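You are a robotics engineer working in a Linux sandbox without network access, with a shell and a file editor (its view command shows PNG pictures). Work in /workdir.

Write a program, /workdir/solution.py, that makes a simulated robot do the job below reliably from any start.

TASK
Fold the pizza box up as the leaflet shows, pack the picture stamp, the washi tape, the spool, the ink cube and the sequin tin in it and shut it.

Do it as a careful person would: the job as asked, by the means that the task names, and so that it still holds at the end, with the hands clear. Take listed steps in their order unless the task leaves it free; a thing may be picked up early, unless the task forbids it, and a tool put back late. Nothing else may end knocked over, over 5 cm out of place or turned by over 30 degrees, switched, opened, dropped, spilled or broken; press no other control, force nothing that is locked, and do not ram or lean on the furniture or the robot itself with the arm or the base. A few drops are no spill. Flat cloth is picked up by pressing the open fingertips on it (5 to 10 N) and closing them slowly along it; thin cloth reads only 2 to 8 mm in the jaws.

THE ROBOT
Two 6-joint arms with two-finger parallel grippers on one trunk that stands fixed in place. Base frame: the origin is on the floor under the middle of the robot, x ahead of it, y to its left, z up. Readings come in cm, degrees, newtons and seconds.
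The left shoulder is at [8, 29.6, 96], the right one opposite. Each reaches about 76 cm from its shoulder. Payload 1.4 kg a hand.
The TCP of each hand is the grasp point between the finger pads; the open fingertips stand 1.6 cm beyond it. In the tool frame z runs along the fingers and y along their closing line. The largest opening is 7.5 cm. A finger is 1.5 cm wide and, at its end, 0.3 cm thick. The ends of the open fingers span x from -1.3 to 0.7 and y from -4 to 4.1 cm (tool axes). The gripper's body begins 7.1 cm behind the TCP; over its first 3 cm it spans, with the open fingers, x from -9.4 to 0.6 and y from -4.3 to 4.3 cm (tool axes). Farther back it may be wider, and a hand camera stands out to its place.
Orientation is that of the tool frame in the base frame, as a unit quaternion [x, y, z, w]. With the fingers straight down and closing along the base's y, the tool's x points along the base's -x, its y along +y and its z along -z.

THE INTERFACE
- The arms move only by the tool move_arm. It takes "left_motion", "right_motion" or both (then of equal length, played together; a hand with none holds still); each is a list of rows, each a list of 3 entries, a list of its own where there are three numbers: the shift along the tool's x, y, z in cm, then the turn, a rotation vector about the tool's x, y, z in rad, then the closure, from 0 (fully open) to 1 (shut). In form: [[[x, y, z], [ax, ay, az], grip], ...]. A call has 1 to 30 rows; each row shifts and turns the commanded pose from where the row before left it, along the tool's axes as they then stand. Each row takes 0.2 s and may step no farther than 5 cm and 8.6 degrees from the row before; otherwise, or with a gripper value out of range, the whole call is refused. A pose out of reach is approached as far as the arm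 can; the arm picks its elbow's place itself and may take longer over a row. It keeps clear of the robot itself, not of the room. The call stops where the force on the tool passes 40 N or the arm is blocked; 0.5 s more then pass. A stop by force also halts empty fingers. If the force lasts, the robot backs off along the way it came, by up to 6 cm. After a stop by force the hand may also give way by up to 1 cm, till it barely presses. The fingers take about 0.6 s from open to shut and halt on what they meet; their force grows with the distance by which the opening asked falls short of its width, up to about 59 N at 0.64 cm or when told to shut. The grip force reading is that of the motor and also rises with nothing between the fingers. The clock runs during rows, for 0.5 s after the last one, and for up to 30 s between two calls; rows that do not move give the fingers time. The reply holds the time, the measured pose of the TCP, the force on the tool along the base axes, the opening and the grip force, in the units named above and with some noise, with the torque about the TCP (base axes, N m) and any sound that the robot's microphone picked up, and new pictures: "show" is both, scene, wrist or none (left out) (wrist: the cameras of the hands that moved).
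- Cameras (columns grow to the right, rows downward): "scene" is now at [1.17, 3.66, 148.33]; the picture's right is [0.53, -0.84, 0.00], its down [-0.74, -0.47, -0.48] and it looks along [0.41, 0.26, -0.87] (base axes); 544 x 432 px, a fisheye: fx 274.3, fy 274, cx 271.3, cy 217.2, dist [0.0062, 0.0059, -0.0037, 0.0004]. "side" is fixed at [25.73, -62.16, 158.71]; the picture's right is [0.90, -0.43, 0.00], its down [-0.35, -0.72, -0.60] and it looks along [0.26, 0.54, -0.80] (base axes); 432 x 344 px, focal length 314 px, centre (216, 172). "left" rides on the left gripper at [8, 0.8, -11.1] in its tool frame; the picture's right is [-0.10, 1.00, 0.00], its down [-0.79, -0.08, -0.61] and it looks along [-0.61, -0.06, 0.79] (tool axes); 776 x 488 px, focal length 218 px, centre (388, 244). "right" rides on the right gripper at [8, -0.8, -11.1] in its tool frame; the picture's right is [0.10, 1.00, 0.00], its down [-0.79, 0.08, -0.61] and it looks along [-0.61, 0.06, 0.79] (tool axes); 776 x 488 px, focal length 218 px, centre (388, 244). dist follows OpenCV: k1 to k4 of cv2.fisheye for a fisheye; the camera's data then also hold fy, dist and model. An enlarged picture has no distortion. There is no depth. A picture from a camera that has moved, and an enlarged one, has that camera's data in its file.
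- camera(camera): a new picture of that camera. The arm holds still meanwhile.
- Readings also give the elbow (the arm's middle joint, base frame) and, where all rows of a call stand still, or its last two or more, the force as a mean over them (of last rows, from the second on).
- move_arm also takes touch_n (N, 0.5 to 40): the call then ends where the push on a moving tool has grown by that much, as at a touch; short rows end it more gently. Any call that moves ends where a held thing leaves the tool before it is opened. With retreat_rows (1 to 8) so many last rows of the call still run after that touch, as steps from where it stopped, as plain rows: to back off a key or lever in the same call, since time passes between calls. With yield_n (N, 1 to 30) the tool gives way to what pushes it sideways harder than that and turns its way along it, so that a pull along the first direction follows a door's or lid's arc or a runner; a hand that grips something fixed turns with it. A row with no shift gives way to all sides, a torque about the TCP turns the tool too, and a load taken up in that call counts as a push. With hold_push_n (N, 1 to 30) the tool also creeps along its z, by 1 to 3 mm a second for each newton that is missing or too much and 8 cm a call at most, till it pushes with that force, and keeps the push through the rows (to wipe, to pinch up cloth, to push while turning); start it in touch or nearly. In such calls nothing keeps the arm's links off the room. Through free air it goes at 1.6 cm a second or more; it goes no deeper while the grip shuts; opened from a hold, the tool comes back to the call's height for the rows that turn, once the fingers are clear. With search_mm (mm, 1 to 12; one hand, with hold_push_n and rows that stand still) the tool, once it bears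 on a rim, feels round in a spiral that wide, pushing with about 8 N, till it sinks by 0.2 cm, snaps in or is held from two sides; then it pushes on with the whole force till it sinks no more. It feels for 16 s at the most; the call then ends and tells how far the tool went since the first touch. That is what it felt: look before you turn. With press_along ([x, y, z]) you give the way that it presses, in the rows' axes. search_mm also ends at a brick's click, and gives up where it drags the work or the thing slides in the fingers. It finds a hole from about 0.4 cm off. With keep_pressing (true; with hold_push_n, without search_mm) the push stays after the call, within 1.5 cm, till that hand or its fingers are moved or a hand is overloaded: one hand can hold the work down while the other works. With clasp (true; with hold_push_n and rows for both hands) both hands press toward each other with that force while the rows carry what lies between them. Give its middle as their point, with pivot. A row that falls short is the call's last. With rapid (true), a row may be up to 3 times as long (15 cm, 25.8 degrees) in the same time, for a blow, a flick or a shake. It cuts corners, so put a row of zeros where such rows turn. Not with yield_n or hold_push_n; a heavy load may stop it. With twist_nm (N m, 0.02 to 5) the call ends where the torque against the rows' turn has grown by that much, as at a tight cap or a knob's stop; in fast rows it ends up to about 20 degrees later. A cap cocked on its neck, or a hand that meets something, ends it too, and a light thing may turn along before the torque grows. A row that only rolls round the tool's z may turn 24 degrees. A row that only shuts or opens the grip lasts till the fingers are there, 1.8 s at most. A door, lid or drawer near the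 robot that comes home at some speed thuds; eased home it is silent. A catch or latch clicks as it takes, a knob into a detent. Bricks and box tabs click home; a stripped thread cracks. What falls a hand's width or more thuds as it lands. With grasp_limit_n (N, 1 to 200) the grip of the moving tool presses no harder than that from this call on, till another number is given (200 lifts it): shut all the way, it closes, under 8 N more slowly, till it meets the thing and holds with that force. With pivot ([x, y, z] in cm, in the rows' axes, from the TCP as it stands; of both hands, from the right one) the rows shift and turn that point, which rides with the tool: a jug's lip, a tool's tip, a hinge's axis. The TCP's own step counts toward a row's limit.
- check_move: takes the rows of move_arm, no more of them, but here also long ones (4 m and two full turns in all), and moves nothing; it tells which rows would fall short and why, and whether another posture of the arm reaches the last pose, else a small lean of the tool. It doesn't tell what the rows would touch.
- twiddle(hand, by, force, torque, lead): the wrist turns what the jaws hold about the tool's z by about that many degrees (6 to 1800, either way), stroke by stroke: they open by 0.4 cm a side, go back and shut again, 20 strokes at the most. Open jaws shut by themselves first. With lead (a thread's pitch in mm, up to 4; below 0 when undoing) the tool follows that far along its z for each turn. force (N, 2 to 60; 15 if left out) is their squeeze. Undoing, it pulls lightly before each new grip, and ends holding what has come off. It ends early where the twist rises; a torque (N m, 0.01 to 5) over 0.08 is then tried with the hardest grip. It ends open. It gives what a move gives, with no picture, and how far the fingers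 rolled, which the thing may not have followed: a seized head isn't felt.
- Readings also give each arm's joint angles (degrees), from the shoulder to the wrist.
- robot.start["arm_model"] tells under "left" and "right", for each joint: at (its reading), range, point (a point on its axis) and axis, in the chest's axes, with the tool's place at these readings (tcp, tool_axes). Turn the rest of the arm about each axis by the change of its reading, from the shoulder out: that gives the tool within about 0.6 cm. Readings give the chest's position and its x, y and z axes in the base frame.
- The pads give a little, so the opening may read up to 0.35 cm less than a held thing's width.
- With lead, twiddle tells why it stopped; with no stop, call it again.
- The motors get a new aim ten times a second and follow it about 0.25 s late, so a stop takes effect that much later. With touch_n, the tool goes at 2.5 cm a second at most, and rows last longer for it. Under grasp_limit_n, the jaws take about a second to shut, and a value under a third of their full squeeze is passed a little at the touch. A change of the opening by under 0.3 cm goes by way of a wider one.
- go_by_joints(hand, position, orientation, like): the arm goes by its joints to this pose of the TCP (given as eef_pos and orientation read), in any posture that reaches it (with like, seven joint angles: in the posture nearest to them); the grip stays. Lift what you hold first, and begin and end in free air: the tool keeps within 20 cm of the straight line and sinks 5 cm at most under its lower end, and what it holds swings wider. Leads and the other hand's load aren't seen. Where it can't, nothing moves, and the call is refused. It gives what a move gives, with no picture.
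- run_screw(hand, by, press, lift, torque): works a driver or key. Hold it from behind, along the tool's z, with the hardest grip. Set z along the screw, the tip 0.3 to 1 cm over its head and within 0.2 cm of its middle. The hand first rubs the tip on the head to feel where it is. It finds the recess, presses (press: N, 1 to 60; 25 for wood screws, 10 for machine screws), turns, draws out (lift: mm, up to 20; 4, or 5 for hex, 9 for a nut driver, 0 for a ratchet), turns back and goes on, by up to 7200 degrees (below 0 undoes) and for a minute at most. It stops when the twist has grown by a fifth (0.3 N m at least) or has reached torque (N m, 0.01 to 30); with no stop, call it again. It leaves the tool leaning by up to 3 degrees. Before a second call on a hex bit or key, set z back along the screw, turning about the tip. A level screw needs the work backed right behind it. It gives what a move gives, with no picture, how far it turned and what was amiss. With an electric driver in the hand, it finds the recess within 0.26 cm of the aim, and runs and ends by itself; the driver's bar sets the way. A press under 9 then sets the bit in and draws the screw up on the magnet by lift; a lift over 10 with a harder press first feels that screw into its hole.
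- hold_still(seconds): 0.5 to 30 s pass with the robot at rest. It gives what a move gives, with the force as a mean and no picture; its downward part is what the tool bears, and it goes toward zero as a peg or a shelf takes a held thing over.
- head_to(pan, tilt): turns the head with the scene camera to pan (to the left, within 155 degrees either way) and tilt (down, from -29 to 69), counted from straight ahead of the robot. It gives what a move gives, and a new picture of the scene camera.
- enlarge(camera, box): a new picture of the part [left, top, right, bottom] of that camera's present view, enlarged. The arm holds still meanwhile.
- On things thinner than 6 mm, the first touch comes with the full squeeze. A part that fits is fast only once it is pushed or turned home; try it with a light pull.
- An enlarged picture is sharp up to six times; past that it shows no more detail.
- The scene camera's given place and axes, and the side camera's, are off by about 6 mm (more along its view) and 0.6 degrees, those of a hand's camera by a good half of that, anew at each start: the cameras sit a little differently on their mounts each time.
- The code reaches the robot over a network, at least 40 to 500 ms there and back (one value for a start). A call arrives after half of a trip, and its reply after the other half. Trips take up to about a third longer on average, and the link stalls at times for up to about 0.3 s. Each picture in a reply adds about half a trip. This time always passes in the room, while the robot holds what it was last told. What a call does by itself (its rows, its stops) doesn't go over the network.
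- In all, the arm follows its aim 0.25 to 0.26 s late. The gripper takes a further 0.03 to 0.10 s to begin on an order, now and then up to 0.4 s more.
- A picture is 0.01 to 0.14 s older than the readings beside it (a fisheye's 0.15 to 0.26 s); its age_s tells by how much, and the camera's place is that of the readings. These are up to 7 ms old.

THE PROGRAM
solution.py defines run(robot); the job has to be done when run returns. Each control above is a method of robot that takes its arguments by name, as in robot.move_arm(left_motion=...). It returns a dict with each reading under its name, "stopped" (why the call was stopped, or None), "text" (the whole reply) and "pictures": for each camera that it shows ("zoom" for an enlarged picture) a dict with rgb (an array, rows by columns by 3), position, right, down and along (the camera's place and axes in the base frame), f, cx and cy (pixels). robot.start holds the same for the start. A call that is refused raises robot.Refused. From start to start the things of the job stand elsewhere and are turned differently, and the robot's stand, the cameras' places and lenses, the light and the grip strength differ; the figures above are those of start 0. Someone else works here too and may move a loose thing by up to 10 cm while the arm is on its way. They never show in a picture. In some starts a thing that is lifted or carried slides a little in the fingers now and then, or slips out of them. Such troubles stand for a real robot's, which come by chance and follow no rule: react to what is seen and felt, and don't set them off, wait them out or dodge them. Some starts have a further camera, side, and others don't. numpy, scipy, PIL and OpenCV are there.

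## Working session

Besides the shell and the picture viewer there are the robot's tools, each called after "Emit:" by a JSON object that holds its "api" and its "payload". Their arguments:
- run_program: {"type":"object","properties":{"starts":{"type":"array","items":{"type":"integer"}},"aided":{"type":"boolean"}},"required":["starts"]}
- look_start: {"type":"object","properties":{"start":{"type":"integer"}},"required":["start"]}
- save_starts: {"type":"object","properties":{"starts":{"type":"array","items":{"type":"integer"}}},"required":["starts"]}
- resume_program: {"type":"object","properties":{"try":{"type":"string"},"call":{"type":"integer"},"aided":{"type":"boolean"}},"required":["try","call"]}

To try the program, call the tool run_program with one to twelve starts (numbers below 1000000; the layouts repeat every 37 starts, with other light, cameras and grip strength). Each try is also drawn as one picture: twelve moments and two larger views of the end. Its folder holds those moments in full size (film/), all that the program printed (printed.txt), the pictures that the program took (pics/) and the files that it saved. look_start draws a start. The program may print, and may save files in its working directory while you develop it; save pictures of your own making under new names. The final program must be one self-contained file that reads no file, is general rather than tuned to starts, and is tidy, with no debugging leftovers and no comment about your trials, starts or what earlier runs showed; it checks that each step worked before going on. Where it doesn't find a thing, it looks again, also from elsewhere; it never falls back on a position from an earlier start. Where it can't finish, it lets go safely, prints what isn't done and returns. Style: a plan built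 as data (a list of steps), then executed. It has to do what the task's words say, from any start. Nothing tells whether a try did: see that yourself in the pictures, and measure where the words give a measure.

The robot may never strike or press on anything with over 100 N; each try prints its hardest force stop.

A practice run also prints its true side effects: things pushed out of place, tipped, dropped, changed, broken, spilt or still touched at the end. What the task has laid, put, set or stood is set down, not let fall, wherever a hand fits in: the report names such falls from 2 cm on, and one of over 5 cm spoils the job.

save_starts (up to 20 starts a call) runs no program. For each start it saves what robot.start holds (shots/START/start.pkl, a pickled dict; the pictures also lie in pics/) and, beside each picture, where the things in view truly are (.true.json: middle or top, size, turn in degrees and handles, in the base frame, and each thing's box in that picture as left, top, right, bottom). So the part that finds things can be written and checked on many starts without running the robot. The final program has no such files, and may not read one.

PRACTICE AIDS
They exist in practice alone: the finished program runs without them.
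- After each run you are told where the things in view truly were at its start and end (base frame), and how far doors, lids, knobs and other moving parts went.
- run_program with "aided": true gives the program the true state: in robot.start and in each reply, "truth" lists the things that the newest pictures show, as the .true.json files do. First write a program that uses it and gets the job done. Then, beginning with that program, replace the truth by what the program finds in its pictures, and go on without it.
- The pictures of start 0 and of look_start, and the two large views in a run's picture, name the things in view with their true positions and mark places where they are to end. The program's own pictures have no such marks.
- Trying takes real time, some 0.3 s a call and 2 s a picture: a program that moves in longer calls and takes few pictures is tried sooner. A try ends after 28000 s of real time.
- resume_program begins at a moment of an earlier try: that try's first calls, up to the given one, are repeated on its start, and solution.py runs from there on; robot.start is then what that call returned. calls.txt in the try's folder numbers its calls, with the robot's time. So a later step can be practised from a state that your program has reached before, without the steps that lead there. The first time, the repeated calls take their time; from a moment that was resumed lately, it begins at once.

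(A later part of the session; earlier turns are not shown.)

Emit:
{"api": "run_program", "payload": {"starts": [217,201,37,39,40,41,42,43,44,45,48,49], "aided": true}}

```text
start 217: the program ran to its end; ended at 1970 s after 941 calls; force stops 4, the hardest at 47 N; side effects: none; picture: runs/105_start217/film.png
truly, at the start (base frame, cm): pizza box middle [47.4, -13.6, 74.1], turned -174.0 degrees; picture stamp middle [43.7, 22.9, 75.9], turned 126.0 degrees; pizza box inside top [47.4, -13.8, 74.3], turned -174.0 degrees; washi tape middle [35.8, 18.2, 75.7], turned 120.0 degrees; spool middle [36.1, 26.9, 76.3], turned 120.0 degrees; ink cube middle [44.3, 31.8, 75.8], turned 111.0 degrees; sequin tin middle [51.7, 27.5, 75.9], turned 120.0 degrees; pizza box right front ear middle [35.5, -3.6, 74.1], turned to -0.0 degrees (shut 90.0, open 0.0); goods board middle [42.0, 25.9, 74.4], turned 120.0 degrees; pizza box right side middle [36.8, -14.8, 74.1], turned to -0.0 degrees (shut 90.0, open 0.0); pizza box front wall middle [46.2, -2.5, 74.1], turned to -0.0 degrees (shut 90.0, open 0.0); pizza box wall top middle [45.9, 0.4, 74.1], turned to -0.0 degrees (shut 90.0, open 0.0); pizza box inner wall middle [45.5, 3.2, 74.1], turned to -0.0 degrees (shut 90.0, open 0.0); pizza box right back ear middle [38.0, -25.9, 74.1], turned to 0.0 degrees (shut 90.0, open 0.0); pizza box back wall middle [48.7, -24.8, 74.1], turned to -0.0 degrees (shut 90.0, open 0.0); pizza box left front ear middle [56.8, -1.3, 74.1], turned to -0.0 degrees (shut 90.0, open 0.0)
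truly, at the end (base frame, cm): pizza box middle [38.8, -12.1, 74.1], turned -167.0 degrees; picture stamp middle [36.4, -16.4, 75.4], turned 103.0 degrees; pizza box inside top [38.8, -12.3, 74.3], turned -167.0 degrees; washi tape middle [43.4, -17.3, 75.2], turned 158.0 degrees; spool middle [41.4, -11.9, 75.8], turned 100.0 degrees; ink cube middle [41.0, -7.6, 75.3], turned 12.0 degrees; sequin tin middle [35.2, -9.3, 75.4], turned 42.0 degrees; pizza box right back ear middle [35.4, -21.4, 76.7], turned to 89.4 degrees (shut 90.0, open 0.0); pizza box back wall middle [40.7, -20.6, 76.7], turned to 87.6 degrees (shut 90.0, open 0.0); goods board middle [42.0, 26.0, 74.4], turned 120.0 degrees; pizza box left back ear middle [45.8, -19.1, 76.7], turned to 89.5 degrees (shut 90.0, open 0.0); pizza box right lid wing middle [31.6, -14.1, 77.1], turned to 97.4 degrees (shut 90.0, open 0.0); pizza box lid middle [39.0, -12.8, 79.1], turned to 93.4 degrees (shut 90.0, open 0.0); pizza box right side middle [30.8, -13.9, 76.7], turned to 89.4 degrees (shut 90.0, open 0.0); pizza box left lid wing middle [46.4, -10.8, 77.1], turned to 89.4 degrees (shut 90.0, open 0.0); pizza box left side middle [46.8, -10.3, 76.7], turned to 89.4 degrees (shut 90.0, open 0.0)
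truly, parts that move: pizza box right front ear turns from 90 (shut) to 0 (open) degrees: -0 at the start, -24.2 to 156.7 on the way, 89.6 at the end; pizza box right side turns from 90 (shut) to 0 (open) degrees: -0 at the start, -0.1 to 146.7 on the way, 89.4 at the end; pizza box front wall turns from 90 (shut) to 0 (open) degrees: -0 at the start, -5.4 to 90.5 on the way, 89.5 at the end; pizza box wall top turns from 90 (shut) to 0 (open) degrees: -0 at the start, -0.1 to 97.8 on the way, 89.4 at the end; pizza box inner wall turns from 90 (shut) to 0 (open) degrees: -0 at the start, -0.5 to 104.5 on the way, 91.1 at the end; pizza box right back ear turns from 90 (shut) to 0 (open) degrees: 0 at the start, -24.5 to 161.9 on the way, 89.4 at the end; pizza box back wall turns from 90 (shut) to 0 (open) degrees: -0 at the start, -1.6 to 90.5 on the way, 87.6 at the end; pizza box left front ear turns from 90 (shut) to 0 (open) degrees: -0 at the start, -25.4 to 156.6 on the way, 89.6 at the end

start 201: the program ran to its end; ended at 1563 s after 743 calls; force stops 2, the hardest at 40 N; side effects: swap board was pushed out of place; picture: runs/105_start201/film.png
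truly, at the start (base frame, cm): pizza box middle [46.9, -21.1, 74.1], turned 171.0 degrees; picture stamp middle [63.7, 13.4, 75.9], turned 170.0 degrees; pizza box inside top [46.9, -21.3, 74.3], turned 171.0 degrees; washi tape middle [61.4, 4.5, 75.7], turned 164.0 degrees; spool middle [55.6, 11.0, 76.3], turned 164.0 degrees; ink cube middle [58.0, 20.3, 75.8], turned 155.0 degrees; sequin tin middle [66.3, 22.3, 75.9], turned 164.0 degrees; pizza box right front ear middle [38.2, -8.3, 74.1], turned to -0.0 degrees (shut 90.0, open 0.0); pizza box right side middle [36.3, -19.4, 74.1], turned to -0.0 degrees (shut 90.0, open 0.0); pizza box front wall middle [48.7, -10.1, 74.1], turned to -0.0 degrees (shut 90.0, open 0.0); pizza box wall top middle [49.2, -7.2, 74.1], turned to -0.0 degrees (shut 90.0, open 0.0); pizza box inner wall middle [49.7, -4.4, 74.1], turned to -0.0 degrees (shut 90.0, open 0.0); pizza box right back ear middle [34.5, -30.4, 74.1], turned to 0.0 degrees (shut 90.0, open 0.0); pizza box back wall middle [45.0, -32.2, 74.1], turned to -0.0 degrees (shut 90.0, open 0.0); pizza box left front ear middle [59.3, -11.8, 74.1], turned to -0.0 degrees (shut 90.0, open 0.0); pizza box left side middle [57.5, -22.9, 74.1], turned to -0.0 degrees (shut 90.0, open 0.0)
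truly, at the end (base frame, cm): pizza box middle [49.1, 41.9, 74.1], turned 179.0 degrees; picture stamp middle [73.9, 36.5, 75.9], turned 111.0 degrees; pizza box inside top [49.1, 41.8, 74.3], turned 179.0 degrees; washi tape middle [65.1, 33.9, 75.7], turned 105.0 degrees; spool middle [67.6, 42.1, 76.3], turned 106.0 degrees; ink cube middle [76.7, 44.9, 75.8], turned 97.0 degrees; sequin tin middle [82.7, 39.1, 75.9], turned 105.0 degrees; pizza box right side middle [40.9, 42.1, 76.7], turned to 88.9 degrees (shut 90.0, open 0.0); pizza box right back ear middle [43.6, 33.8, 76.8], turned to 91.8 degrees (shut 90.0, open 0.0); pizza box right front ear middle [44.1, 50.4, 76.7], turned to 89.6 degrees (shut 90.0, open 0.0); pizza box wall top middle [49.3, 50.3, 79.3], turned to 84.3 degrees (shut 90.0, open 0.0); pizza box inner wall middle [49.3, 49.9, 76.8], turned to 94.8 degrees (shut 90.0, open 0.0); pizza box front wall middle [49.3, 50.6, 76.7], turned to 89.5 degrees (shut 90.0, open 0.0); pizza box back wall middle [48.8, 30.7, 74.2], turned to -0.2 degrees (shut 90.0, open 0.0); pizza box left back ear middle [54.2, 33.5, 76.7], turned to 90.9 degrees (shut 90.0, open 0.0); pizza box left front ear middle [54.6, 50.1, 76.7], turned to 89.6 degrees (shut 90.0, open 0.0)
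truly, parts that move: pizza box right front ear turns from 90 (shut) to 0 (open) degrees: -0 at the start, -29.7 to 155.6 on the way, 89.6 at the end; pizza box right side turns from 90 (shut) to 0 (open) degrees: -0 at the start, -0 to 148.8 on the way, 88.9 at the end; pizza box front wall turns from 90 (shut) to 0 (open) degrees: -0 at the start, -3.1 to 90.5 on the way, 89.5 at the end; pizza box wall top turns from 90 (shut) to 0 (open) degrees: -0 at the start, -0.4 to 97.8 on the way, 84.3 at the end; pizza box inner wall turns from 90 (shut) to 0 (open) degrees: -0 at the start, -0.1 to 107.8 on the way, 94.8 at the end; pizza box right back ear turns from 90 (shut) to 0 (open) degrees: 0 at the start, -30.2 to 162.6 on the way, 91.8 at the end; pizza box back wall turns from 90 (shut) to 0 (open) degrees: -0 at the start, -1.7 to 0.8 on the way, -0.2 at the end; pizza box left front ear turns from 90 (shut) to 0 (open) degrees: -0 at the start, -50.7 to 157.1 on the way, 89.6 at the end

start 37: the program ran to its end; ended at 1921 s after 776 calls; force stops 0; side effects: none; picture: runs/105_start37/film.png
truly, at the start (base frame, cm): pizza box middle [50.9, -13.6, 74.1], turned 153.0 degrees; picture stamp middle [49.8, 21.5, 75.9], turned -59.0 degrees; pizza box inside top [50.9, -13.7, 74.3], turned 153.0 degrees; washi tape middle [58.1, 25.6, 75.7], turned -65.0 degrees; spool middle [57.0, 16.9, 76.3], turned -65.0 degrees; ink cube middle [48.4, 12.7, 75.8], turned -74.0 degrees; sequin tin middle [41.5, 17.6, 75.9], turned -65.0 degrees; pizza box right side middle [41.4, -8.6, 74.1], turned to 0.0 degrees (shut 90.0, open 0.0); pizza box right back ear middle [36.3, -18.6, 74.1], turned to 0.0 degrees (shut 90.0, open 0.0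); goods board middle [51.3, 18.4, 74.4], turned -65.0 degrees; pizza box right front ear middle [46.6, 1.3, 74.1], turned to -0.0 degrees (shut 90.0, open 0.0); pizza box right lid wing middle [32.1, -28.9, 74.1], turned to 0.0 degrees (shut 90.0, open 0.0); pizza box back wall middle [45.8, -23.5, 74.1], turned to -0.0 degrees (shut 90.0, open 0.0); pizza box front wall middle [56.1, -3.6, 74.1], turned to -0.0 degrees (shut 90.0, open 0.0); pizza box wall top middle [57.4, -1.0, 74.1], turned to -0.0 degrees (shut 90.0, open 0.0); pizza box lid middle [40.8, -33.0, 74.1], turned to 0.0 degrees (shut 90.0, open 0.0)
truly, at the end (base frame, cm): pizza box middle [45.1, -4.3, 74.1], turned -170.0 degrees; picture stamp middle [42.7, -8.6, 75.4], turned -80.0 degrees; pizza box inside top [45.2, -4.5, 74.3], turned -170.0 degrees; washi tape middle [49.1, -8.5, 75.2], turned -145.0 degrees; spool middle [47.8, -3.2, 75.8], turned -130.0 degrees; ink cube middle [47.3, 1.1, 75.3], turned -168.0 degrees; sequin tin middle [41.3, -2.2, 75.4], turned -116.0 degrees; pizza box right back ear middle [41.4, -13.5, 76.7], turned to 89.4 degrees (shut 90.0, open 0.0); pizza box back wall middle [46.7, -12.9, 76.7], turned to 87.6 degrees (shut 90.0, open 0.0); goods board middle [51.3, 18.4, 74.4], turned -65.0 degrees; pizza box right lid wing middle [37.6, -6.1, 77.1], turned to 88.0 degrees (shut 90.0, open 0.0); pizza box right side middle [37.1, -5.8, 76.7], turned to 89.5 degrees (shut 90.0, open 0.0); pizza box left back ear middle [51.9, -11.6, 76.7], turned to 89.4 degrees (shut 90.0, open 0.0); pizza box lid middle [45.3, -5.0, 79.0], turned to 93.8 degrees (shut 90.0, open 0.0); pizza box wall top middle [43.7, 3.9, 79.3], turned to 85.5 degrees (shut 90.0, open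 0.0)
truly, parts that move: pizza box right side turns from 90 (shut) to 0 (open) degrees: 0 at the start, 0 to 151.6 on the way, 89.5 at the end; pizza box right back ear turns from 90 (shut) to 0 (open) degrees: 0 at the start, -41 to 162.2 on the way, 89.4 at the end; pizza box right front ear turns from 90 (shut) to 0 (open) degrees: -0 at the start, -40.5 to 155.8 on the way, 89.6 at the end; pizza box right lid wing turns from 90 (shut) to 0 (open) degrees: 0 at the start, 0 to 148.1 on the way, 88 at the end; pizza box back wall turns from 90 (shut) to 0 (open) degrees: -0 at the start, -1.2 to 90.6 on the way, 87.6 at the end; pizza box front wall turns from 90 (shut) to 0 (open) degrees: -0 at the start, -0.9 to 90.5 on the way, 89.4 at the end; pizza box wall top turns from 90 (shut) to 0 (open) degrees: -0 at the start, -0.2 to 97.7 on the way, 85.5 at the end; pizza box lid turns from 90 (shut) to 0 (open) degrees: 0 at the start, -1.3 to 93.8 on the way, 93.8 at the end

start 39: the program ran to its end; ended at 1760 s after 850 calls; force stops 0; side effects: none; picture: runs/105_start39/film.png
truly, at the start (base frame, cm): pizza box middle [41.4, -6.7, 74.1], turned -179.0 degrees; picture stamp middle [49.5, 34.9, 75.9], turned 143.0 degrees; pizza box inside top [41.4, -6.9, 74.3], turned -179.0 degrees; washi tape middle [43.4, 28.0, 75.7], turned 137.0 degrees; spool middle [41.0, 36.4, 76.3], turned 137.0 degrees; ink cube middle [47.4, 43.6, 75.8], turned 128.0 degrees; sequin tin middle [55.7, 41.7, 75.9], turned 137.0 degrees; pizza box right front ear middle [30.5, 4.4, 74.1], turned to -0.0 degrees (shut 90.0, open 0.0); pizza box right side middle [30.7, -6.9, 74.1], turned to -0.0 degrees (shut 90.0, open 0.0); pizza box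 front wall middle [41.2, 4.5, 74.1], turned to -0.0 degrees (shut 90.0, open 0.0); pizza box wall top middle [41.2, 7.4, 74.1], turned to -0.0 degrees (shut 90.0, open 0.0); pizza box inner wall middle [41.1, 10.3, 74.1], turned to -0.0 degrees (shut 90.0, open 0.0); pizza box right back ear middle [31.0, -18.1, 74.1], turned to 0.0 degrees (shut 90.0, open 0.0); pizza box back wall middle [41.7, -17.9, 74.1], turned to -0.0 degrees (shut 90.0, open 0.0); pizza box left front ear middle [51.9, 4.8, 74.1], turned to -0.0 degrees (shut 90.0, open 0.0); pizza box left side middle [52.2, -6.5, 74.1], turned to -0.0 degrees (shut 90.0, open 0.0)
truly, at the end (base frame, cm): pizza box middle [41.0, -2.3, 74.1], turned -175.0 degrees; picture stamp middle [38.2, -7.1, 75.4], turned 95.0 degrees; pizza box inside top [41.0, -2.4, 74.3], turned -175.0 degrees; washi tape middle [44.5, -7.4, 75.2], turned 81.0 degrees; spool middle [43.6, -2.7, 75.8], turned 36.0 degrees; ink cube middle [43.5, 1.7, 75.3], turned 5.0 degrees; sequin tin middle [37.5, 0.0, 75.4], turned 37.0 degrees; goods board middle [46.9, 37.2, 74.4], turned 137.0 degrees; pizza box right back ear middle [36.5, -11.1, 76.7], turned to 89.5 degrees (shut 90.0, open 0.0); pizza box back wall middle [41.8, -11.0, 76.7], turned to 87.6 degrees (shut 90.0, open 0.0); pizza box left back ear middle [47.0, -10.1, 76.7], turned to 89.5 degrees (shut 90.0, open 0.0); pizza box wall top middle [40.3, 6.0, 79.3], turned to 86.6 degrees (shut 90.0, open 0.0); pizza box right front ear middle [35.1, 5.6, 76.7], turned to 89.6 degrees (shut 90.0, open 0.0); pizza box front wall middle [40.2, 6.4, 76.7], turned to 89.5 degrees (shut 90.0, open 0.0); pizza box right lid wing middle [33.4, -3.4, 77.1], turned to 89.9 degrees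 (shut 90.0, open 0.0); pizza box inner wall middle [40.3, 5.7, 76.8], turned to 93.9 degrees (shut 90.0, open 0.0)
truly, parts that move: pizza box right front ear turns from 90 (shut) to 0 (open) degrees: -0 at the start, -40 to 156.2 on the way, 89.6 at the end; pizza box right side turns from 90 (shut) to 0 (open) degrees: -0 at the start, -0.2 to 151.4 on the way, 90.1 at the end; pizza box front wall turns from 90 (shut) to 0 (open) degrees: -0 at the start, -3.5 to 90.6 on the way, 89.5 at the end; pizza box wall top turns from 90 (shut) to 0 (open) degrees: -0 at the start, -1.5 to 89.3 on the way, 86.6 at the end; pizza box inner wall turns from 90 (shut) to 0 (open) degrees: -0 at the start, -0.2 to 137.2 on the way, 93.9 at the end; pizza box right back ear turns from 90 (shut) to 0 (open) degrees: 0 at the start, -40.4 to 162.1 on the way, 89.5 at the end; pizza box back wall turns from 90 (shut) to 0 (open) degrees: -0 at the start, -0.7 to 90.5 on the way, 87.6 at the end; pizza box left front ear turns from 90 (shut) to 0 (open) degrees: -0 at the start, -37.4 to 156.3 on the way, 89.6 at the end

start 40: the program ran to its end; ended at 1621 s after 724 calls; force stops 2, the hardest at 40 N; side effects: none; picture: runs/105_start40/film.png
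truly, at the start (base frame, cm): pizza box middle [33.2, -0.7, 74.1], turned 160.0 degrees; picture stamp middle [38.9, 31.9, 75.9], turned 47.0 degrees; pizza box inside top [33.1, -0.8, 74.3], turned 160.0 degrees; washi tape middle [32.7, 38.7, 75.7], turned 41.0 degrees; spool middle [41.3, 40.1, 76.3], turned 41.0 degrees; ink cube middle [47.8, 33.0, 75.8], turned 32.0 degrees; sequin tin middle [45.0, 25.0, 75.9], turned 41.0 degrees; pizza box right side middle [23.1, 3.0, 74.1], turned to -0.0 degrees (shut 90.0, open 0.0); pizza box right back ear middle [19.3, -7.5, 74.1], turned to 0.0 degrees (shut 90.0, open 0.0); goods board middle [41.5, 34.2, 74.4], turned 41.0 degrees; pizza box back wall middle [29.4, -11.2, 74.1], turned to -0.0 degrees (shut 90.0, open 0.0); pizza box right front ear middle [26.9, 13.6, 74.1], turned to -0.0 degrees (shut 90.0, open 0.0); pizza box front wall middle [37.0, 9.9, 74.1], turned to -0.0 degrees (shut 90.0, open 0.0); pizza box wall top middle [37.9, 12.6, 74.1], turned to -0.0 degrees (shut 90.0, open 0.0); pizza box left side middle [43.2, -4.3, 74.1], turned to -0.0 degrees (shut 90.0, open 0.0); pizza box inner wall middle [38.9, 15.3, 74.1], turned to -0.0 degrees (shut 90.0, open 0.0)
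truly, at the end (base frame, cm): pizza box middle [38.7, -0.5, 74.1], turned 177.0 degrees; picture stamp middle [35.4, -3.9, 75.4], turned -93.0 degrees; pizza box inside top [38.7, -0.7, 74.3], turned 177.0 degrees; washi tape middle [41.3, -5.7, 75.2], turned -37.0 degrees; spool middle [41.4, -1.0, 75.8], turned -67.0 degrees; ink cube middle [42.0, 3.3, 75.3], turned -92.0 degrees; sequin tin middle [35.6, 2.2, 75.4], turned -56.0 degrees; goods board middle [41.5, 34.3, 74.4], turned 41.0 degrees; blue napkin middle [59.4, -55.8, 76.4], its own corners [[64.9, -50.1, 77.9], [58.5, -51.1, 75.3], [54.2, -66.0, 77.3], [67.2, -58.5, 75.4]], 25% lying open; pizza box right back ear middle [33.0, -8.6, 76.7], turned to 89.4 degrees (shut 90.0, open 0.0); pizza box back wall middle [38.3, -9.2, 76.7], turned to 87.6 degrees (shut 90.0, open 0.0); pizza box wall top middle [39.1, 7.9, 79.3], turned to 88.2 degrees (shut 90.0, open 0.0); pizza box right front ear middle [33.9, 8.1, 76.7], turned to 89.6 degrees (shut 90.0, open 0.0); pizza box left back ear middle [43.6, -9.1, 76.6], turned to 89.5 degrees (shut 90.0, open 0.0); pizza box front wall middle [39.1, 8.2, 76.7], turned to 89.5 degrees (shut 90.0, open 0.0); pizza box inner wall middle [39.1, 7.5, 76.8], turned to 92.3 degrees (shut 90.0, open 0.0)
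truly, parts that move: pizza box right side turns from 90 (shut) to 0 (open) degrees: -0 at the start, -0 to 150.2 on the way, 89.6 at the end; pizza box right back ear turns from 90 (shut) to 0 (open) degrees: 0 at the start, -35.6 to 162.1 on the way, 89.4 at the end; pizza box back wall turns from 90 (shut) to 0 (open) degrees: -0 at the start, -1.9 to 90.6 on the way, 87.6 at the end; pizza box right front ear turns from 90 (shut) to 0 (open) degrees: -0 at the start, -35.2 to 156.1 on the way, 89.6 at the end; pizza box front wall turns from 90 (shut) to 0 (open) degrees: -0 at the start, -0.4 to 90.5 on the way, 89.5 at the end; pizza box wall top turns from 90 (shut) to 0 (open) degrees: -0 at the start, -0.5 to 97.5 on the way, 88.2 at the end; pizza box left side turns from 90 (shut) to 0 (open) degrees: -0 at the start, -0 to 158.7 on the way, 91.2 at the end; pizza box inner wall turns from 90 (shut) to 0 (open) degrees: -0 at the start, -0.3 to 110.1 on the way, 92.3 at the end

start 41: the program ran to its end; ended at 1694 s after 807 calls; force stops 0; side effects: none; picture: runs/105_start41/film.png
truly, at the start (base frame, cm): pizza box middle [44.1, -14.8, 74.1], turned -180.0 degrees; picture stamp middle [51.5, 21.6, 75.9], turned -100.0 degrees; pizza box inside top [44.1, -14.9, 74.3], turned -180.0 degrees; washi tape middle [60.4, 19.3, 75.7], turned -106.0 degrees; spool middle [54.0, 13.4, 76.3], turned -106.0 degrees; ink cube middle [44.7, 15.8, 75.8], turned -115.0 degrees; sequin tin middle [42.6, 24.0, 75.9], turned -106.0 degrees; goods board middle [50.6, 18.3, 74.4], turned -106.0 degrees; pizza box right front ear middle [33.3, -3.6, 74.1], turned to -0.0 degrees (shut 90.0, open 0.0); pizza box right side middle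 [33.4, -14.9, 74.1], turned to -0.0 degrees (shut 90.0, open 0.0); pizza box inner wall middle [43.9, 2.2, 74.1], turned to -0.0 degrees (shut 90.0, open 0.0); pizza box wall top middle [44.0, -0.7, 74.1], turned to -0.0 degrees (shut 90.0, open 0.0); pizza box front wall middle [44.0, -3.5, 74.1], turned to -0.0 degrees (shut 90.0, open 0.0); pizza box right back ear middle [33.5, -26.0, 74.1], turned to 0.0 degrees (shut 90.0, open 0.0); pizza box back wall middle [44.2, -26.0, 74.1], turned to -0.0 degrees (shut 90.0, open 0.0); pizza box left front ear middle [54.7, -3.4, 74.1], turned to -0.0 degrees (shut 90.0, open 0.0)
truly, at the end (base frame, cm): pizza box middle [39.9, -10.4, 74.1], turned -169.0 degrees; picture stamp middle [37.6, -14.9, 75.4], turned -79.0 degrees; pizza box inside top [40.0, -10.5, 74.3], turned -169.0 degrees; washi tape middle [44.1, -15.0, 75.2], turned -169.0 degrees; spool middle [42.6, -11.0, 75.8], turned 37.0 degrees; ink cube middle [42.1, -6.2, 75.3], turned -79.0 degrees; sequin tin middle [36.5, -8.1, 75.4], turned -170.0 degrees; pizza box right back ear middle [36.3, -19.6, 76.7], turned to 89.5 degrees (shut 90.0, open 0.0); pizza box back wall middle [41.6, -19.0, 76.7], turned to 87.6 degrees (shut 90.0, open 0.0); pizza box left back ear middle [46.7, -17.6, 76.7], turned to 89.4 degrees (shut 90.0, open 0.0); pizza box right lid wing middle [32.4, -12.2, 77.1], turned to 88.0 degrees (shut 90.0, open 0.0); pizza box right side middle [31.9, -11.9, 76.7], turned to 89.5 degrees (shut 90.0, open 0.0); pizza box lid middle [40.1, -11.0, 79.1], turned to 93.5 degrees (shut 90.0, open 0.0); goods board middle [50.6, 18.3, 74.4], turned -106.0 degrees; pizza box left lid wing middle [47.3, -9.4, 77.1], turned to 97.3 degrees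 (shut 90.0, open 0.0); pizza box left side middle [48.0, -8.8, 76.7], turned to 89.4 degrees (shut 90.0, open 0.0)
truly, parts that move: pizza box right front ear turns from 90 (shut) to 0 (open) degrees: -0 at the start, -19.8 to 155.8 on the way, 89.6 at the end; pizza box right side turns from 90 (shut) to 0 (open) degrees: -0 at the start, -0.2 to 144.9 on the way, 89.5 at the end; pizza box inner wall turns from 90 (shut) to 0 (open) degrees: -0 at the start, -0 to 108.1 on the way, 92.5 at the end; pizza box wall top turns from 90 (shut) to 0 (open) degrees: -0 at the start, -0.4 to 97.2 on the way, 88 at the end; pizza box front wall turns from 90 (shut) to 0 (open) degrees: -0 at the start, -7.7 to 90.5 on the way, 89.5 at the end; pizza box right back ear turns from 90 (shut) to 0 (open) degrees: 0 at the start, -20.1 to 161.4 on the way, 89.5 at the end; pizza box back wall turns from 90 (shut) to 0 (open) degrees: -0 at the start, -5.9 to 90.5 on the way, 87.6 at the end; pizza box left front ear turns from 90 (shut) to 0 (open) degrees: -0 at the start, -27.8 to 156.4 on the way, 89.6 at the end

start 42: the program ran to its end; ended at 1587 s after 738 calls; force stops 1, the hardest at 40 N; side effects: none; picture: runs/105_start42/film.png
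truly, at the start (base frame, cm): pizza box middle [55.3, -31.3, 74.1], turned 144.0 degrees; picture stamp middle [58.1, 21.4, 75.9], turned 61.0 degrees; pizza box inside top [55.2, -31.5, 74.3], turned 144.0 degrees; washi tape middle [50.4, 26.4, 75.7], turned 55.0 degrees; spool middle [58.4, 29.9, 76.3], turned 55.0 degrees; ink cube middle [66.4, 24.6, 75.8], turned 46.0 degrees; sequin tin middle [65.7, 16.1, 75.9], turned 55.0 degrees; pizza box right side middle [46.6, -25.1, 74.1], turned to 0.0 degrees (shut 90.0, open 0.0); pizza box right front ear middle [53.1, -15.9, 74.1], turned to -0.0 degrees (shut 90.0, open 0.0); pizza box right back ear middle [40.0, -34.1, 74.1], turned to 0.0 degrees (shut 90.0, open 0.0); pizza box right lid wing middle [34.4, -43.7, 74.1], turned to 0.0 degrees (shut 90.0, open 0.0); pizza box front wall middle [61.8, -22.2, 74.1], turned to -0.0 degrees (shut 90.0, open 0.0); pizza box back wall middle [48.7, -40.4, 74.1], turned to -0.0 degrees (shut 90.0, open 0.0); pizza box wall top middle [63.5, -19.9, 74.1], turned to -0.0 degrees (shut 90.0, open 0.0); pizza box inner wall middle [65.2, -17.5, 74.1], turned to 0.0 degrees (shut 90.0, open 0.0)
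truly, at the end (base frame, cm): pizza box middle [53.2, -15.6, 74.1], turned 15.0 degrees; picture stamp middle [55.1, -10.8, 75.4], turned -74.0 degrees; pizza box inside top [53.2, -15.4, 74.3], turned 15.0 degrees; washi tape middle [49.0, -11.0, 75.2], turned -19.0 degrees; spool middle [50.8, -16.0, 75.8], turned -18.0 degrees; ink cube middle [51.5, -20.7, 75.3], turned 16.0 degrees; sequin tin middle [56.9, -17.0, 75.4], turned 27.0 degrees; pizza box left front ear middle [50.4, -25.0, 76.7], turned to 89.6 degrees (shut 90.0, open 0.0); pizza box left side middle [45.3, -17.8, 76.7], turned to 89.6 degrees (shut 90.0, open 0.0); pizza box left lid wing middle [45.7, -17.2, 76.9], turned to 89.8 degrees (shut 90.0, open 0.0); pizza box wall top middle [55.4, -23.6, 79.3], turned to 89.1 degrees (shut 90.0, open 0.0); pizza box front wall middle [55.5, -24.0, 76.7], turned to 89.5 degrees (shut 90.0, open 0.0); pizza box inner wall middle [55.3, -23.3, 76.7], turned to 91.4 degrees (shut 90.0, open 0.0); pizza box lid flap middle [55.2, -22.9, 76.5], turned to 83.7 degrees (shut 90.0, open 0.0); pizza box lid middle [53.0, -14.9, 78.9], turned to 94.6 degrees (shut 90.0, open 0.0); goods board middle [60.1, 24.1, 74.4], turned 55.0 degrees
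truly, parts that move: pizza box right side turns from 90 (shut) to 0 (open) degrees: 0 at the start, 0 to 154.2 on the way, 90.7 at the end; pizza box right front ear turns from 90 (shut) to 0 (open) degrees: -0 at the start, -49.7 to 156.1 on the way, 89.6 at the end; pizza box right back ear turns from 90 (shut) to 0 (open) degrees: 0 at the start, -50.1 to 162.2 on the way, 89.5 at the end; pizza box right lid wing turns from 90 (shut) to 0 (open) degrees: 0 at the start, 0 to 166.5 on the way, 98.8 at the end; pizza box front wall turns from 90 (shut) to 0 (open) degrees: -0 at the start, -3 to 90.5 on the way, 89.5 at the end; pizza box back wall turns from 90 (shut) to 0 (open) degrees: -0 at the start, -1.8 to 90.5 on the way, 87.7 at the end; pizza box wall top turns from 90 (shut) to 0 (open) degrees: -0 at the start, -0.1 to 97.3 on the way, 89.1 at the end; pizza box inner wall turns from 90 (shut) to 0 (open) degrees: 0 at the start, -0.1 to 108.1 on the way, 91.4 at the end

start 43: the program ran to its end; ended at 93 s after 39 calls; force stops 0; side effects: none; picture: runs/105_start43/film.png
truly, at the start (base frame, cm): pizza box middle [49.9, -17.3, 74.1], turned 178.0 degrees; picture stamp middle [48.3, 22.5, 75.9], turned -153.0 degrees; pizza box inside top [49.9, -17.5, 74.3], turned 178.0 degrees; washi tape middle [51.8, 14.0, 75.7], turned -159.0 degrees; spool middle [43.2, 15.6, 76.3], turned -159.0 degrees; ink cube middle [39.5, 24.4, 75.8], turned -168.0 degrees; sequin tin middle [44.9, 31.0, 75.9], turned -159.0 degrees; pizza box right front ear middle [39.6, -5.7, 74.1], turned to -0.0 degrees (shut 90.0, open 0.0); pizza box right side middle [39.2, -16.9, 74.1], turned to -0.0 degrees (shut 90.0, open 0.0); goods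 board middle [45.1, 21.2, 74.4], turned -159.0 degrees; pizza box front wall middle [50.3, -6.1, 74.1], turned to -0.0 degrees (shut 90.0, open 0.0); pizza box wall top middle [50.4, -3.2, 74.1], turned to -0.0 degrees (shut 90.0, open 0.0); pizza box inner wall middle [50.5, -0.4, 74.1], turned to -0.0 degrees (shut 90.0, open 0.0); pizza box right back ear middle [38.8, -28.1, 74.1], turned to 0.0 degrees (shut 90.0, open 0.0); pizza box back wall middle [49.4, -28.5, 74.1], turned to -0.0 degrees (shut 90.0, open 0.0); pizza box left front ear middle [61.0, -6.5, 74.1], turned to -0.0 degrees (shut 90.0, open 0.0)
truly, at the end (base frame, cm): pizza box middle [49.9, -17.3, 74.1], turned 178.0 degrees; picture stamp middle [48.3, 22.5, 75.9], turned -153.0 degrees; pizza box inside top [49.9, -17.5, 74.3], turned 178.0 degrees; washi tape middle [51.8, 14.0, 75.7], turned -159.0 degrees; spool middle [43.2, 15.6, 76.3], turned -159.0 degrees; ink cube middle [39.5, 24.4, 75.8], turned -168.0 degrees; sequin tin middle [44.9, 31.0, 75.9], turned -159.0 degrees; pizza box right lid wing middle [39.3, -39.2, 74.1], turned to 0.0 degrees (shut 90.0, open 0.0); pizza box right back ear middle [38.8, -28.1, 74.1], turned to 0.0 degrees (shut 90.0, open 0.0); pizza box lid middle [49.0, -39.2, 74.1], turned to 0.0 degrees (shut 90.0, open 0.0); pizza box lid flap middle [48.6, -49.5, 74.1], turned to 0.0 degrees (shut 90.0, open 0.0); pizza box back wall middle [49.4, -28.5, 74.1], turned to -0.0 degrees (shut 90.0, open 0.0); goods board middle [45.1, 21.2, 74.4], turned -159.0 degrees; pizza box right side middle [39.2, -16.9, 74.1], turned to -0.0 degrees (shut 90.0, open 0.0); pizza box left lid wing middle [58.7, -39.9, 74.1], turned to 0.0 degrees (shut 90.0, open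 0.0); pizza box left back ear middle [60.1, -28.9, 74.1], turned to 0.0 degrees (shut 90.0, open 0.0)
truly, parts that move: pizza box right front ear turns from 90 (shut) to 0 (open) degrees: -0 at the start, -0 to -0 on the way, -0 at the end; pizza box right side turns from 90 (shut) to 0 (open) degrees: -0 at the start, -0 to -0 on the way, -0 at the end; pizza box front wall turns from 90 (shut) to 0 (open) degrees: -0 at the start, -0 to -0 on the way, -0 at the end; pizza box wall top turns from 90 (shut) to 0 (open) degrees: -0 at the start, -0 to -0 on the way, -0 at the end; pizza box inner wall turns from 90 (shut) to 0 (open) degrees: -0 at the start, -0 to -0 on the way, -0 at the end; pizza box right back ear turns from 90 (shut) to 0 (open) degrees: 0 at the start, 0 to 0 on the way, 0 at the end; pizza box back wall turns from 90 (shut) to 0 (open) degrees: -0 at the start, -0 to -0 on the way, -0 at the end; pizza box left front ear turns from 90 (shut) to 0 (open) degrees: -0 at the start, -0 to -0 on the way, -0 at the end

start 44: the program ran to its end; ended at 1550 s after 697 calls; force stops 0; side effects: none; picture: runs/105_start44/film.png
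truly, at the start (base frame, cm): pizza box middle [50.8, -8.8, 74.1], turned 159.0 degrees; picture stamp middle [48.4, 22.4, 75.9], turned 58.0 degrees; pizza box inside top [50.7, -9.0, 74.3], turned 159.0 degrees; washi tape middle [41.1, 27.9, 75.7], turned 52.0 degrees; spool middle [49.2, 30.9, 76.3], turned 52.0 degrees; ink cube middle [56.9, 25.2, 75.8], turned 43.0 degrees; sequin tin middle [55.7, 16.8, 75.9], turned 52.0 degrees; pizza box right side middle [40.8, -4.9, 74.1], turned to -0.0 degrees (shut 90.0, open 0.0); pizza box right back ear middle [36.8, -15.3, 74.1], turned to 0.0 degrees (shut 90.0, open 0.0); goods board middle [50.5, 25.1, 74.4], turned 52.0 degrees; pizza box right front ear middle [44.9, 5.6, 74.1], turned to -0.0 degrees (shut 90.0, open 0.0); pizza box right lid wing middle [33.7, -26.0, 74.1], turned to 0.0 degrees (shut 90.0, open 0.0); pizza box back wall middle [46.7, -19.3, 74.1], turned to -0.0 degrees (shut 90.0, open 0.0); pizza box lid middle [42.8, -29.2, 74.1], turned to 0.0 degrees (shut 90.0, open 0.0); pizza box front wall middle [54.9, 1.7, 74.1], turned to -0.0 degrees (shut 90.0, open 0.0); pizza box wall top middle [55.9, 4.4, 74.1], turned to -0.0 degrees (shut 90.0, open 0.0)
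truly, at the end (base frame, cm): pizza box middle [46.0, 0.2, 74.1], turned 169.0 degrees; picture stamp middle [42.4, -2.8, 75.4], turned -101.0 degrees; pizza box inside top [46.0, 0.0, 74.3], turned 169.0 degrees; washi tape middle [48.0, -5.9, 75.2], turned -50.0 degrees; spool middle [49.0, -1.0, 75.8], turned -49.0 degrees; ink cube middle [50.2, 3.3, 75.3], turned 79.0 degrees; sequin tin middle [43.7, 3.2, 75.4], turned 25.0 degrees; goods board middle [50.5, 25.3, 74.4], turned 52.0 degrees; pizza box right back ear middle [39.2, -7.0, 76.7], turned to 89.7 degrees (shut 90.0, open 0.0); pizza box back wall middle [44.4, -8.4, 76.7], turned to 87.6 degrees (shut 90.0, open 0.0); pizza box right front ear middle [42.4, 9.4, 76.7], turned to 89.6 degrees (shut 90.0, open 0.0); pizza box wall top middle [47.6, 8.4, 79.3], turned to 89.8 degrees (shut 90.0, open 0.0); pizza box left back ear middle [49.7, -9.0, 76.7], turned to 89.7 degrees (shut 90.0, open 0.0); pizza box front wall middle [47.7, 8.7, 76.7], turned to 89.5 degrees (shut 90.0, open 0.0); pizza box inner wall middle [47.5, 8.1, 76.7], turned to 90.7 degrees (shut 90.0, open 0.0); pizza box lid flap middle [47.4, 7.6, 76.7], turned to 84.5 degrees (shut 90.0, open 0.0)
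truly, parts that move: pizza box right side turns from 90 (shut) to 0 (open) degrees: -0 at the start, -0 to 147.6 on the way, 89.5 at the end; pizza box right back ear turns from 90 (shut) to 0 (open) degrees: 0 at the start, -27.5 to 162 on the way, 89.7 at the end; pizza box right front ear turns from 90 (shut) to 0 (open) degrees: -0 at the start, -27.1 to 156 on the way, 89.6 at the end; pizza box right lid wing turns from 90 (shut) to 0 (open) degrees: 0 at the start, 0 to 148.9 on the way, 88.6 at the end; pizza box back wall turns from 90 (shut) to 0 (open) degrees: -0 at the start, -4.3 to 90.6 on the way, 87.6 at the end; pizza box lid turns from 90 (shut) to 0 (open) degrees: 0 at the start, -1.3 to 93.8 on the way, 93.8 at the end; pizza box front wall turns from 90 (shut) to 0 (open) degrees: -0 at the start, -5.1 to 90.5 on the way, 89.5 at the end; pizza box wall top turns from 90 (shut) to 0 (open) degrees: -0 at the start, -0 to 97.2 on the way, 89.8 at the end

start 45: the program ran to its end; ended at 1744 s after 775 calls; force stops 0; side effects: none; picture: runs/105_start45/film.png
truly, at the start (base frame, cm): pizza box middle [39.3, -10.4, 74.1], turned 179.0 degrees; picture stamp middle [46.9, 28.5, 75.9], turned -79.0 degrees; pizza box inside top [39.3, -10.6, 74.3], turned 179.0 degrees; washi tape middle [56.1, 29.5, 75.7], turned -85.0 degrees; spool middle [52.2, 21.7, 76.3], turned -85.0 degrees; ink cube middle [42.6, 20.6, 75.8], turned -94.0 degrees; sequin tin middle [37.8, 27.6, 75.9], turned -85.0 degrees; pizza box right front ear middle [28.9, 1.1, 74.1], turned to -0.0 degrees (shut 90.0, open 0.0); pizza box right side middle [28.6, -10.2, 74.1], turned to -0.0 degrees (shut 90.0, open 0.0); pizza box front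 wall middle [39.6, 0.8, 74.1], turned to -0.0 degrees (shut 90.0, open 0.0); pizza box wall top middle [39.6, 3.7, 74.1], turned to -0.0 degrees (shut 90.0, open 0.0); pizza box inner wall middle [39.7, 6.5, 74.1], turned to -0.0 degrees (shut 90.0, open 0.0); pizza box right back ear middle [28.4, -21.4, 74.1], turned to 0.0 degrees (shut 90.0, open 0.0); pizza box left front ear middle [50.3, 0.6, 74.1], turned to -0.0 degrees (shut 90.0, open 0.0); pizza box back wall middle [39.1, -21.6, 74.1], turned to -0.0 degrees (shut 90.0, open 0.0); goods board middle [47.3, 25.1, 74.4], turned -85.0 degrees
truly, at the end (base frame, cm): pizza box middle [41.1, 0.9, 74.1], turned 172.0 degrees; picture stamp middle [37.5, -2.6, 75.4], turned -98.0 degrees; pizza box inside top [41.1, 0.8, 74.3], turned 172.0 degrees; washi tape middle [43.4, -5.1, 75.2], turned -153.0 degrees; spool middle [43.6, -0.3, 75.8], turned -169.0 degrees; ink cube middle [44.4, 3.9, 75.3], turned 171.0 degrees; sequin tin middle [38.5, 3.6, 75.4], turned 177.0 degrees; goods board middle [47.3, 25.1, 74.4], turned -85.0 degrees; pizza box right front ear middle [37.0, 9.9, 76.7], turned to 89.6 degrees (shut 90.0, open 0.0); pizza box wall top middle [42.2, 9.2, 79.3], turned to 89.9 degrees (shut 90.0, open 0.0); pizza box back wall middle [39.9, -7.7, 76.7], turned to 87.6 degrees (shut 90.0, open 0.0); pizza box right back ear middle [34.7, -6.6, 76.7], turned to 89.5 degrees (shut 90.0, open 0.0); pizza box front wall middle [42.3, 9.5, 76.7], turned to 89.5 degrees (shut 90.0, open 0.0); pizza box inner wall middle [42.2, 8.9, 76.7], turned to 90.6 degrees (shut 90.0, open 0.0); pizza box left back ear middle [45.2, -8.0, 76.7], turned to 89.4 degrees (shut 90.0, open 0.0); pizza box lid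 flap middle [42.1, 8.4, 76.9], turned to 85.0 degrees (shut 90.0, open 0.0)
truly, parts that move: pizza box right front ear turns from 90 (shut) to 0 (open) degrees: -0 at the start, -33.3 to 156.6 on the way, 89.6 at the end; pizza box right side turns from 90 (shut) to 0 (open) degrees: -0 at the start, -0 to 149.6 on the way, 89.4 at the end; pizza box front wall turns from 90 (shut) to 0 (open) degrees: -0 at the start, -0.1 to 90.5 on the way, 89.5 at the end; pizza box wall top turns from 90 (shut) to 0 (open) degrees: -0 at the start, -0.1 to 97.1 on the way, 89.9 at the end; pizza box inner wall turns from 90 (shut) to 0 (open) degrees: -0 at the start, -0.3 to 106.9 on the way, 90.6 at the end; pizza box right back ear turns from 90 (shut) to 0 (open) degrees: 0 at the start, -33.8 to 162.1 on the way, 89.5 at the end; pizza box left front ear turns from 90 (shut) to 0 (open) degrees: -0 at the start, -27.8 to 155.8 on the way, 89.6 at the end; pizza box back wall turns from 90 (shut) to 0 (open) degrees: -0 at the start, -0.3 to 90.5 on the way, 87.6 at the end

start 48: the program ran to its end; ended at 1659 s after 768 calls; force stops 2, the hardest at 40 N; side effects: none; picture: runs/105_start48/film.png
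truly, at the start (base frame, cm): pizza box middle [35.1, -29.4, 74.1], turned 148.0 degrees; picture stamp middle [37.3, 28.2, 75.9], turned -102.0 degrees; pizza box inside top [35.0, -29.5, 74.3], turned 148.0 degrees; washi tape middle [46.1, 25.5, 75.7], turned -108.0 degrees; spool middle [39.5, 19.9, 76.3], turned -108.0 degrees; ink cube middle [30.3, 22.7, 75.8], turned -117.0 degrees; sequin tin middle [28.6, 31.0, 75.9], turned -108.0 degrees; goods board middle [36.3, 25.0, 74.4], turned -108.0 degrees; pizza box right front ear middle [31.9, -14.2, 74.1], turned to -0.0 degrees (shut 90.0, open 0.0); pizza box right side middle [26.0, -23.7, 74.1], turned to -0.0 degrees (shut 90.0, open 0.0); pizza box inner wall middle [44.0, -14.9, 74.1], turned to 0.0 degrees (shut 90.0, open 0.0); pizza box wall top middle [42.5, -17.3, 74.1], turned to -0.0 degrees (shut 90.0, open 0.0); pizza box front wall middle [41.0, -19.8, 74.1], turned to -0.0 degrees (shut 90.0, open 0.0); pizza box right back ear middle [20.1, -33.3, 74.1], turned to 0.0 degrees (shut 90.0, open 0.0); pizza box left front ear middle [50.1, -25.4, 74.1], turned to -0.0 degrees (shut 90.0, open 0.0); yellow napkin middle [68.1, 29.0, 76.3], its own corners [[63.3, 30.5, 74.0], [60.3, 25.6, 79.2], [78.0, 26.9, 76.8], [72.1, 25.5, 74.0]], 20% lying open
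truly, at the end (base frame, cm): pizza box middle [35.3, -13.9, 74.1], turned -178.0 degrees; picture stamp middle [32.2, -17.3, 75.4], turned 91.0 degrees; pizza box inside top [35.3, -14.1, 74.3], turned -178.0 degrees; washi tape middle [38.7, -19.1, 75.2], turned 165.0 degrees; spool middle [38.1, -14.8, 75.8], turned -80.0 degrees; ink cube middle [38.1, -9.9, 75.3], turned -89.0 degrees; sequin tin middle [32.3, -10.9, 75.4], turned 90.0 degrees; goods board middle [36.6, 25.3, 74.4], turned -109.0 degrees; pizza box right back ear middle [30.3, -22.4, 76.7], turned to 89.4 degrees (shut 90.0, open 0.0); pizza box back wall middle [35.6, -22.6, 76.7], turned to 87.6 degrees (shut 90.0, open 0.0); pizza box left back ear middle [40.8, -22.1, 76.7], turned to 89.5 degrees (shut 90.0, open 0.0); pizza box lid middle [35.4, -14.6, 79.1], turned to 93.6 degrees (shut 90.0, open 0.0); pizza box right lid wing middle [27.7, -14.5, 77.1], turned to 92.6 degrees (shut 90.0, open 0.0); pizza box right side middle [27.2, -14.1, 76.7], turned to 89.5 degrees (shut 90.0, open 0.0); pizza box left lid wing middle [43.1, -14.1, 77.1], turned to 89.7 degrees (shut 90.0, open 0.0); pizza box left side middle [43.5, -13.7, 76.7], turned to 90.3 degrees (shut 90.0, open 0.0)
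truly, parts that move: pizza box right front ear turns from 90 (shut) to 0 (open) degrees: -0 at the start, -33 to 156.2 on the way, 89.6 at the end; pizza box right side turns from 90 (shut) to 0 (open) degrees: -0 at the start, -0 to 149.6 on the way, 89.5 at the end; pizza box inner wall turns from 90 (shut) to 0 (open) degrees: 0 at the start, 0 to 102.3 on the way, 91.7 at the end; pizza box wall top turns from 90 (shut) to 0 (open) degrees: -0 at the start, -0.4 to 97.2 on the way, 88.8 at the end; pizza box front wall turns from 90 (shut) to 0 (open) degrees: -0 at the start, -1.3 to 90.5 on the way, 89.5 at the end; pizza box right back ear turns from 90 (shut) to 0 (open) degrees: 0 at the start, -33.4 to 162.4 on the way, 89.4 at the end; pizza box left front ear turns from 90 (shut) to 0 (open) degrees: -0 at the start, -46 to 154.7 on the way, 89.6 at the end; pizza box back wall turns from 90 (shut) to 0 (open) degrees: -0 at the start, -0.8 to 90.6 on the way, 87.6 at the end

start 49: the program ran to its end; ended at 1708 s after 730 calls; force stops 1, the hardest at 40 N; side effects: none; picture: runs/105_start49/film.png
truly, at the start (base frame, cm): pizza box middle [48.4, -6.0, 74.1], turned 170.0 degrees; picture stamp middle [48.5, 25.6, 75.9], turned 69.0 degrees; pizza box inside top [48.3, -6.2, 74.3], turned 170.0 degrees; washi tape middle [40.2, 29.6, 75.7], turned 63.0 degrees; spool middle [47.7, 34.1, 76.3], turned 63.0 degrees; ink cube middle [56.3, 29.9, 75.8], turned 54.0 degrees; sequin tin middle [56.7, 21.4, 75.9], turned 63.0 degrees; pizza box right side middle [37.8, -4.2, 74.1], turned to -0.0 degrees (shut 90.0, open 0.0); pizza box right front ear middle [39.8, 6.9, 74.1], turned to -0.0 degrees (shut 90.0,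 open 0.0); pizza box right back ear middle [35.9, -15.2, 74.1], turned to 0.0 degrees (shut 90.0, open 0.0); goods board middle [50.1, 28.6, 74.4], turned 63.0 degrees; pizza box front wall middle [50.3, 5.0, 74.1], turned to -0.0 degrees (shut 90.0, open 0.0); pizza box wall top middle [50.8, 7.9, 74.1], turned to -0.0 degrees (shut 90.0, open 0.0); pizza box back wall middle [46.4, -17.1, 74.1], turned to -0.0 degrees (shut 90.0, open 0.0); pizza box inner wall middle [51.3, 10.7, 74.1], turned to -0.0 degrees (shut 90.0, open 0.0); pizza box right lid wing middle [35.0, -26.3, 74.1], turned to 0.0 degrees (shut 90.0, open 0.0)
truly, at the end (base frame, cm): pizza box middle [43.9, 1.2, 74.1], turned 171.0 degrees; picture stamp middle [40.2, -2.1, 75.4], turned -99.0 degrees; pizza box inside top [43.9, 1.0, 74.3], turned 171.0 degrees; washi tape middle [46.1, -4.4, 75.2], turned -36.0 degrees; spool middle [46.5, 0.4, 75.8], turned -36.0 degrees; ink cube middle [47.5, 4.4, 75.3], turned -10.0 degrees; sequin tin middle [41.4, 4.3, 75.4], turned -21.0 degrees; goods board middle [50.1, 28.6, 74.4], turned 63.0 degrees; pizza box right front ear middle [40.0, 10.3, 76.7], turned to 89.6 degrees (shut 90.0, open 0.0); pizza box wall top middle [45.2, 9.5, 79.3], turned to 88.3 degrees (shut 90.0, open 0.0); pizza box front wall middle [45.3, 9.8, 76.7], turned to 89.5 degrees (shut 90.0, open 0.0); pizza box inner wall middle [45.2, 9.1, 76.8], turned to 92.2 degrees (shut 90.0, open 0.0); pizza box lid flap middle [45.1, 8.7, 77.0], turned to 85.4 degrees (shut 90.0, open 0.0); pizza box back wall middle [42.5, -7.4, 76.7], turned to 87.6 degrees (shut 90.0, open 0.0); pizza box right back ear middle [37.3, -6.2, 76.7], turned to 89.7 degrees (shut 90.0, open 0.0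); pizza box left back ear middle [47.8, -7.9, 76.7], turned to 89.4 degrees (shut 90.0, open 0.0)
truly, parts that move: pizza box right side turns from 90 (shut) to 0 (open) degrees: -0 at the start, -0.2 to 148.8 on the way, 89.4 at the end; pizza box right front ear turns from 90 (shut) to 0 (open) degrees: -0 at the start, -29.7 to 156 on the way, 89.6 at the end; pizza box right back ear turns from 90 (shut) to 0 (open) degrees: 0 at the start, -30.2 to 162.6 on the way, 89.7 at the end; pizza box front wall turns from 90 (shut) to 0 (open) degrees: -0 at the start, -2.3 to 90.5 on the way, 89.5 at the end; pizza box wall top turns from 90 (shut) to 0 (open) degrees: -0 at the start, -0.2 to 97.2 on the way, 88.3 at the end; pizza box back wall turns from 90 (shut) to 0 (open) degrees: -0 at the start, -1.5 to 90.6 on the way, 87.6 at the end; pizza box inner wall turns from 90 (shut) to 0 (open) degrees: -0 at the start, -0.1 to 109.2 on the way, 92.2 at the end; pizza box right lid wing turns from 90 (shut) to 0 (open) degrees: 0 at the start, 0 to 152.7 on the way, 88.8 at the end
```

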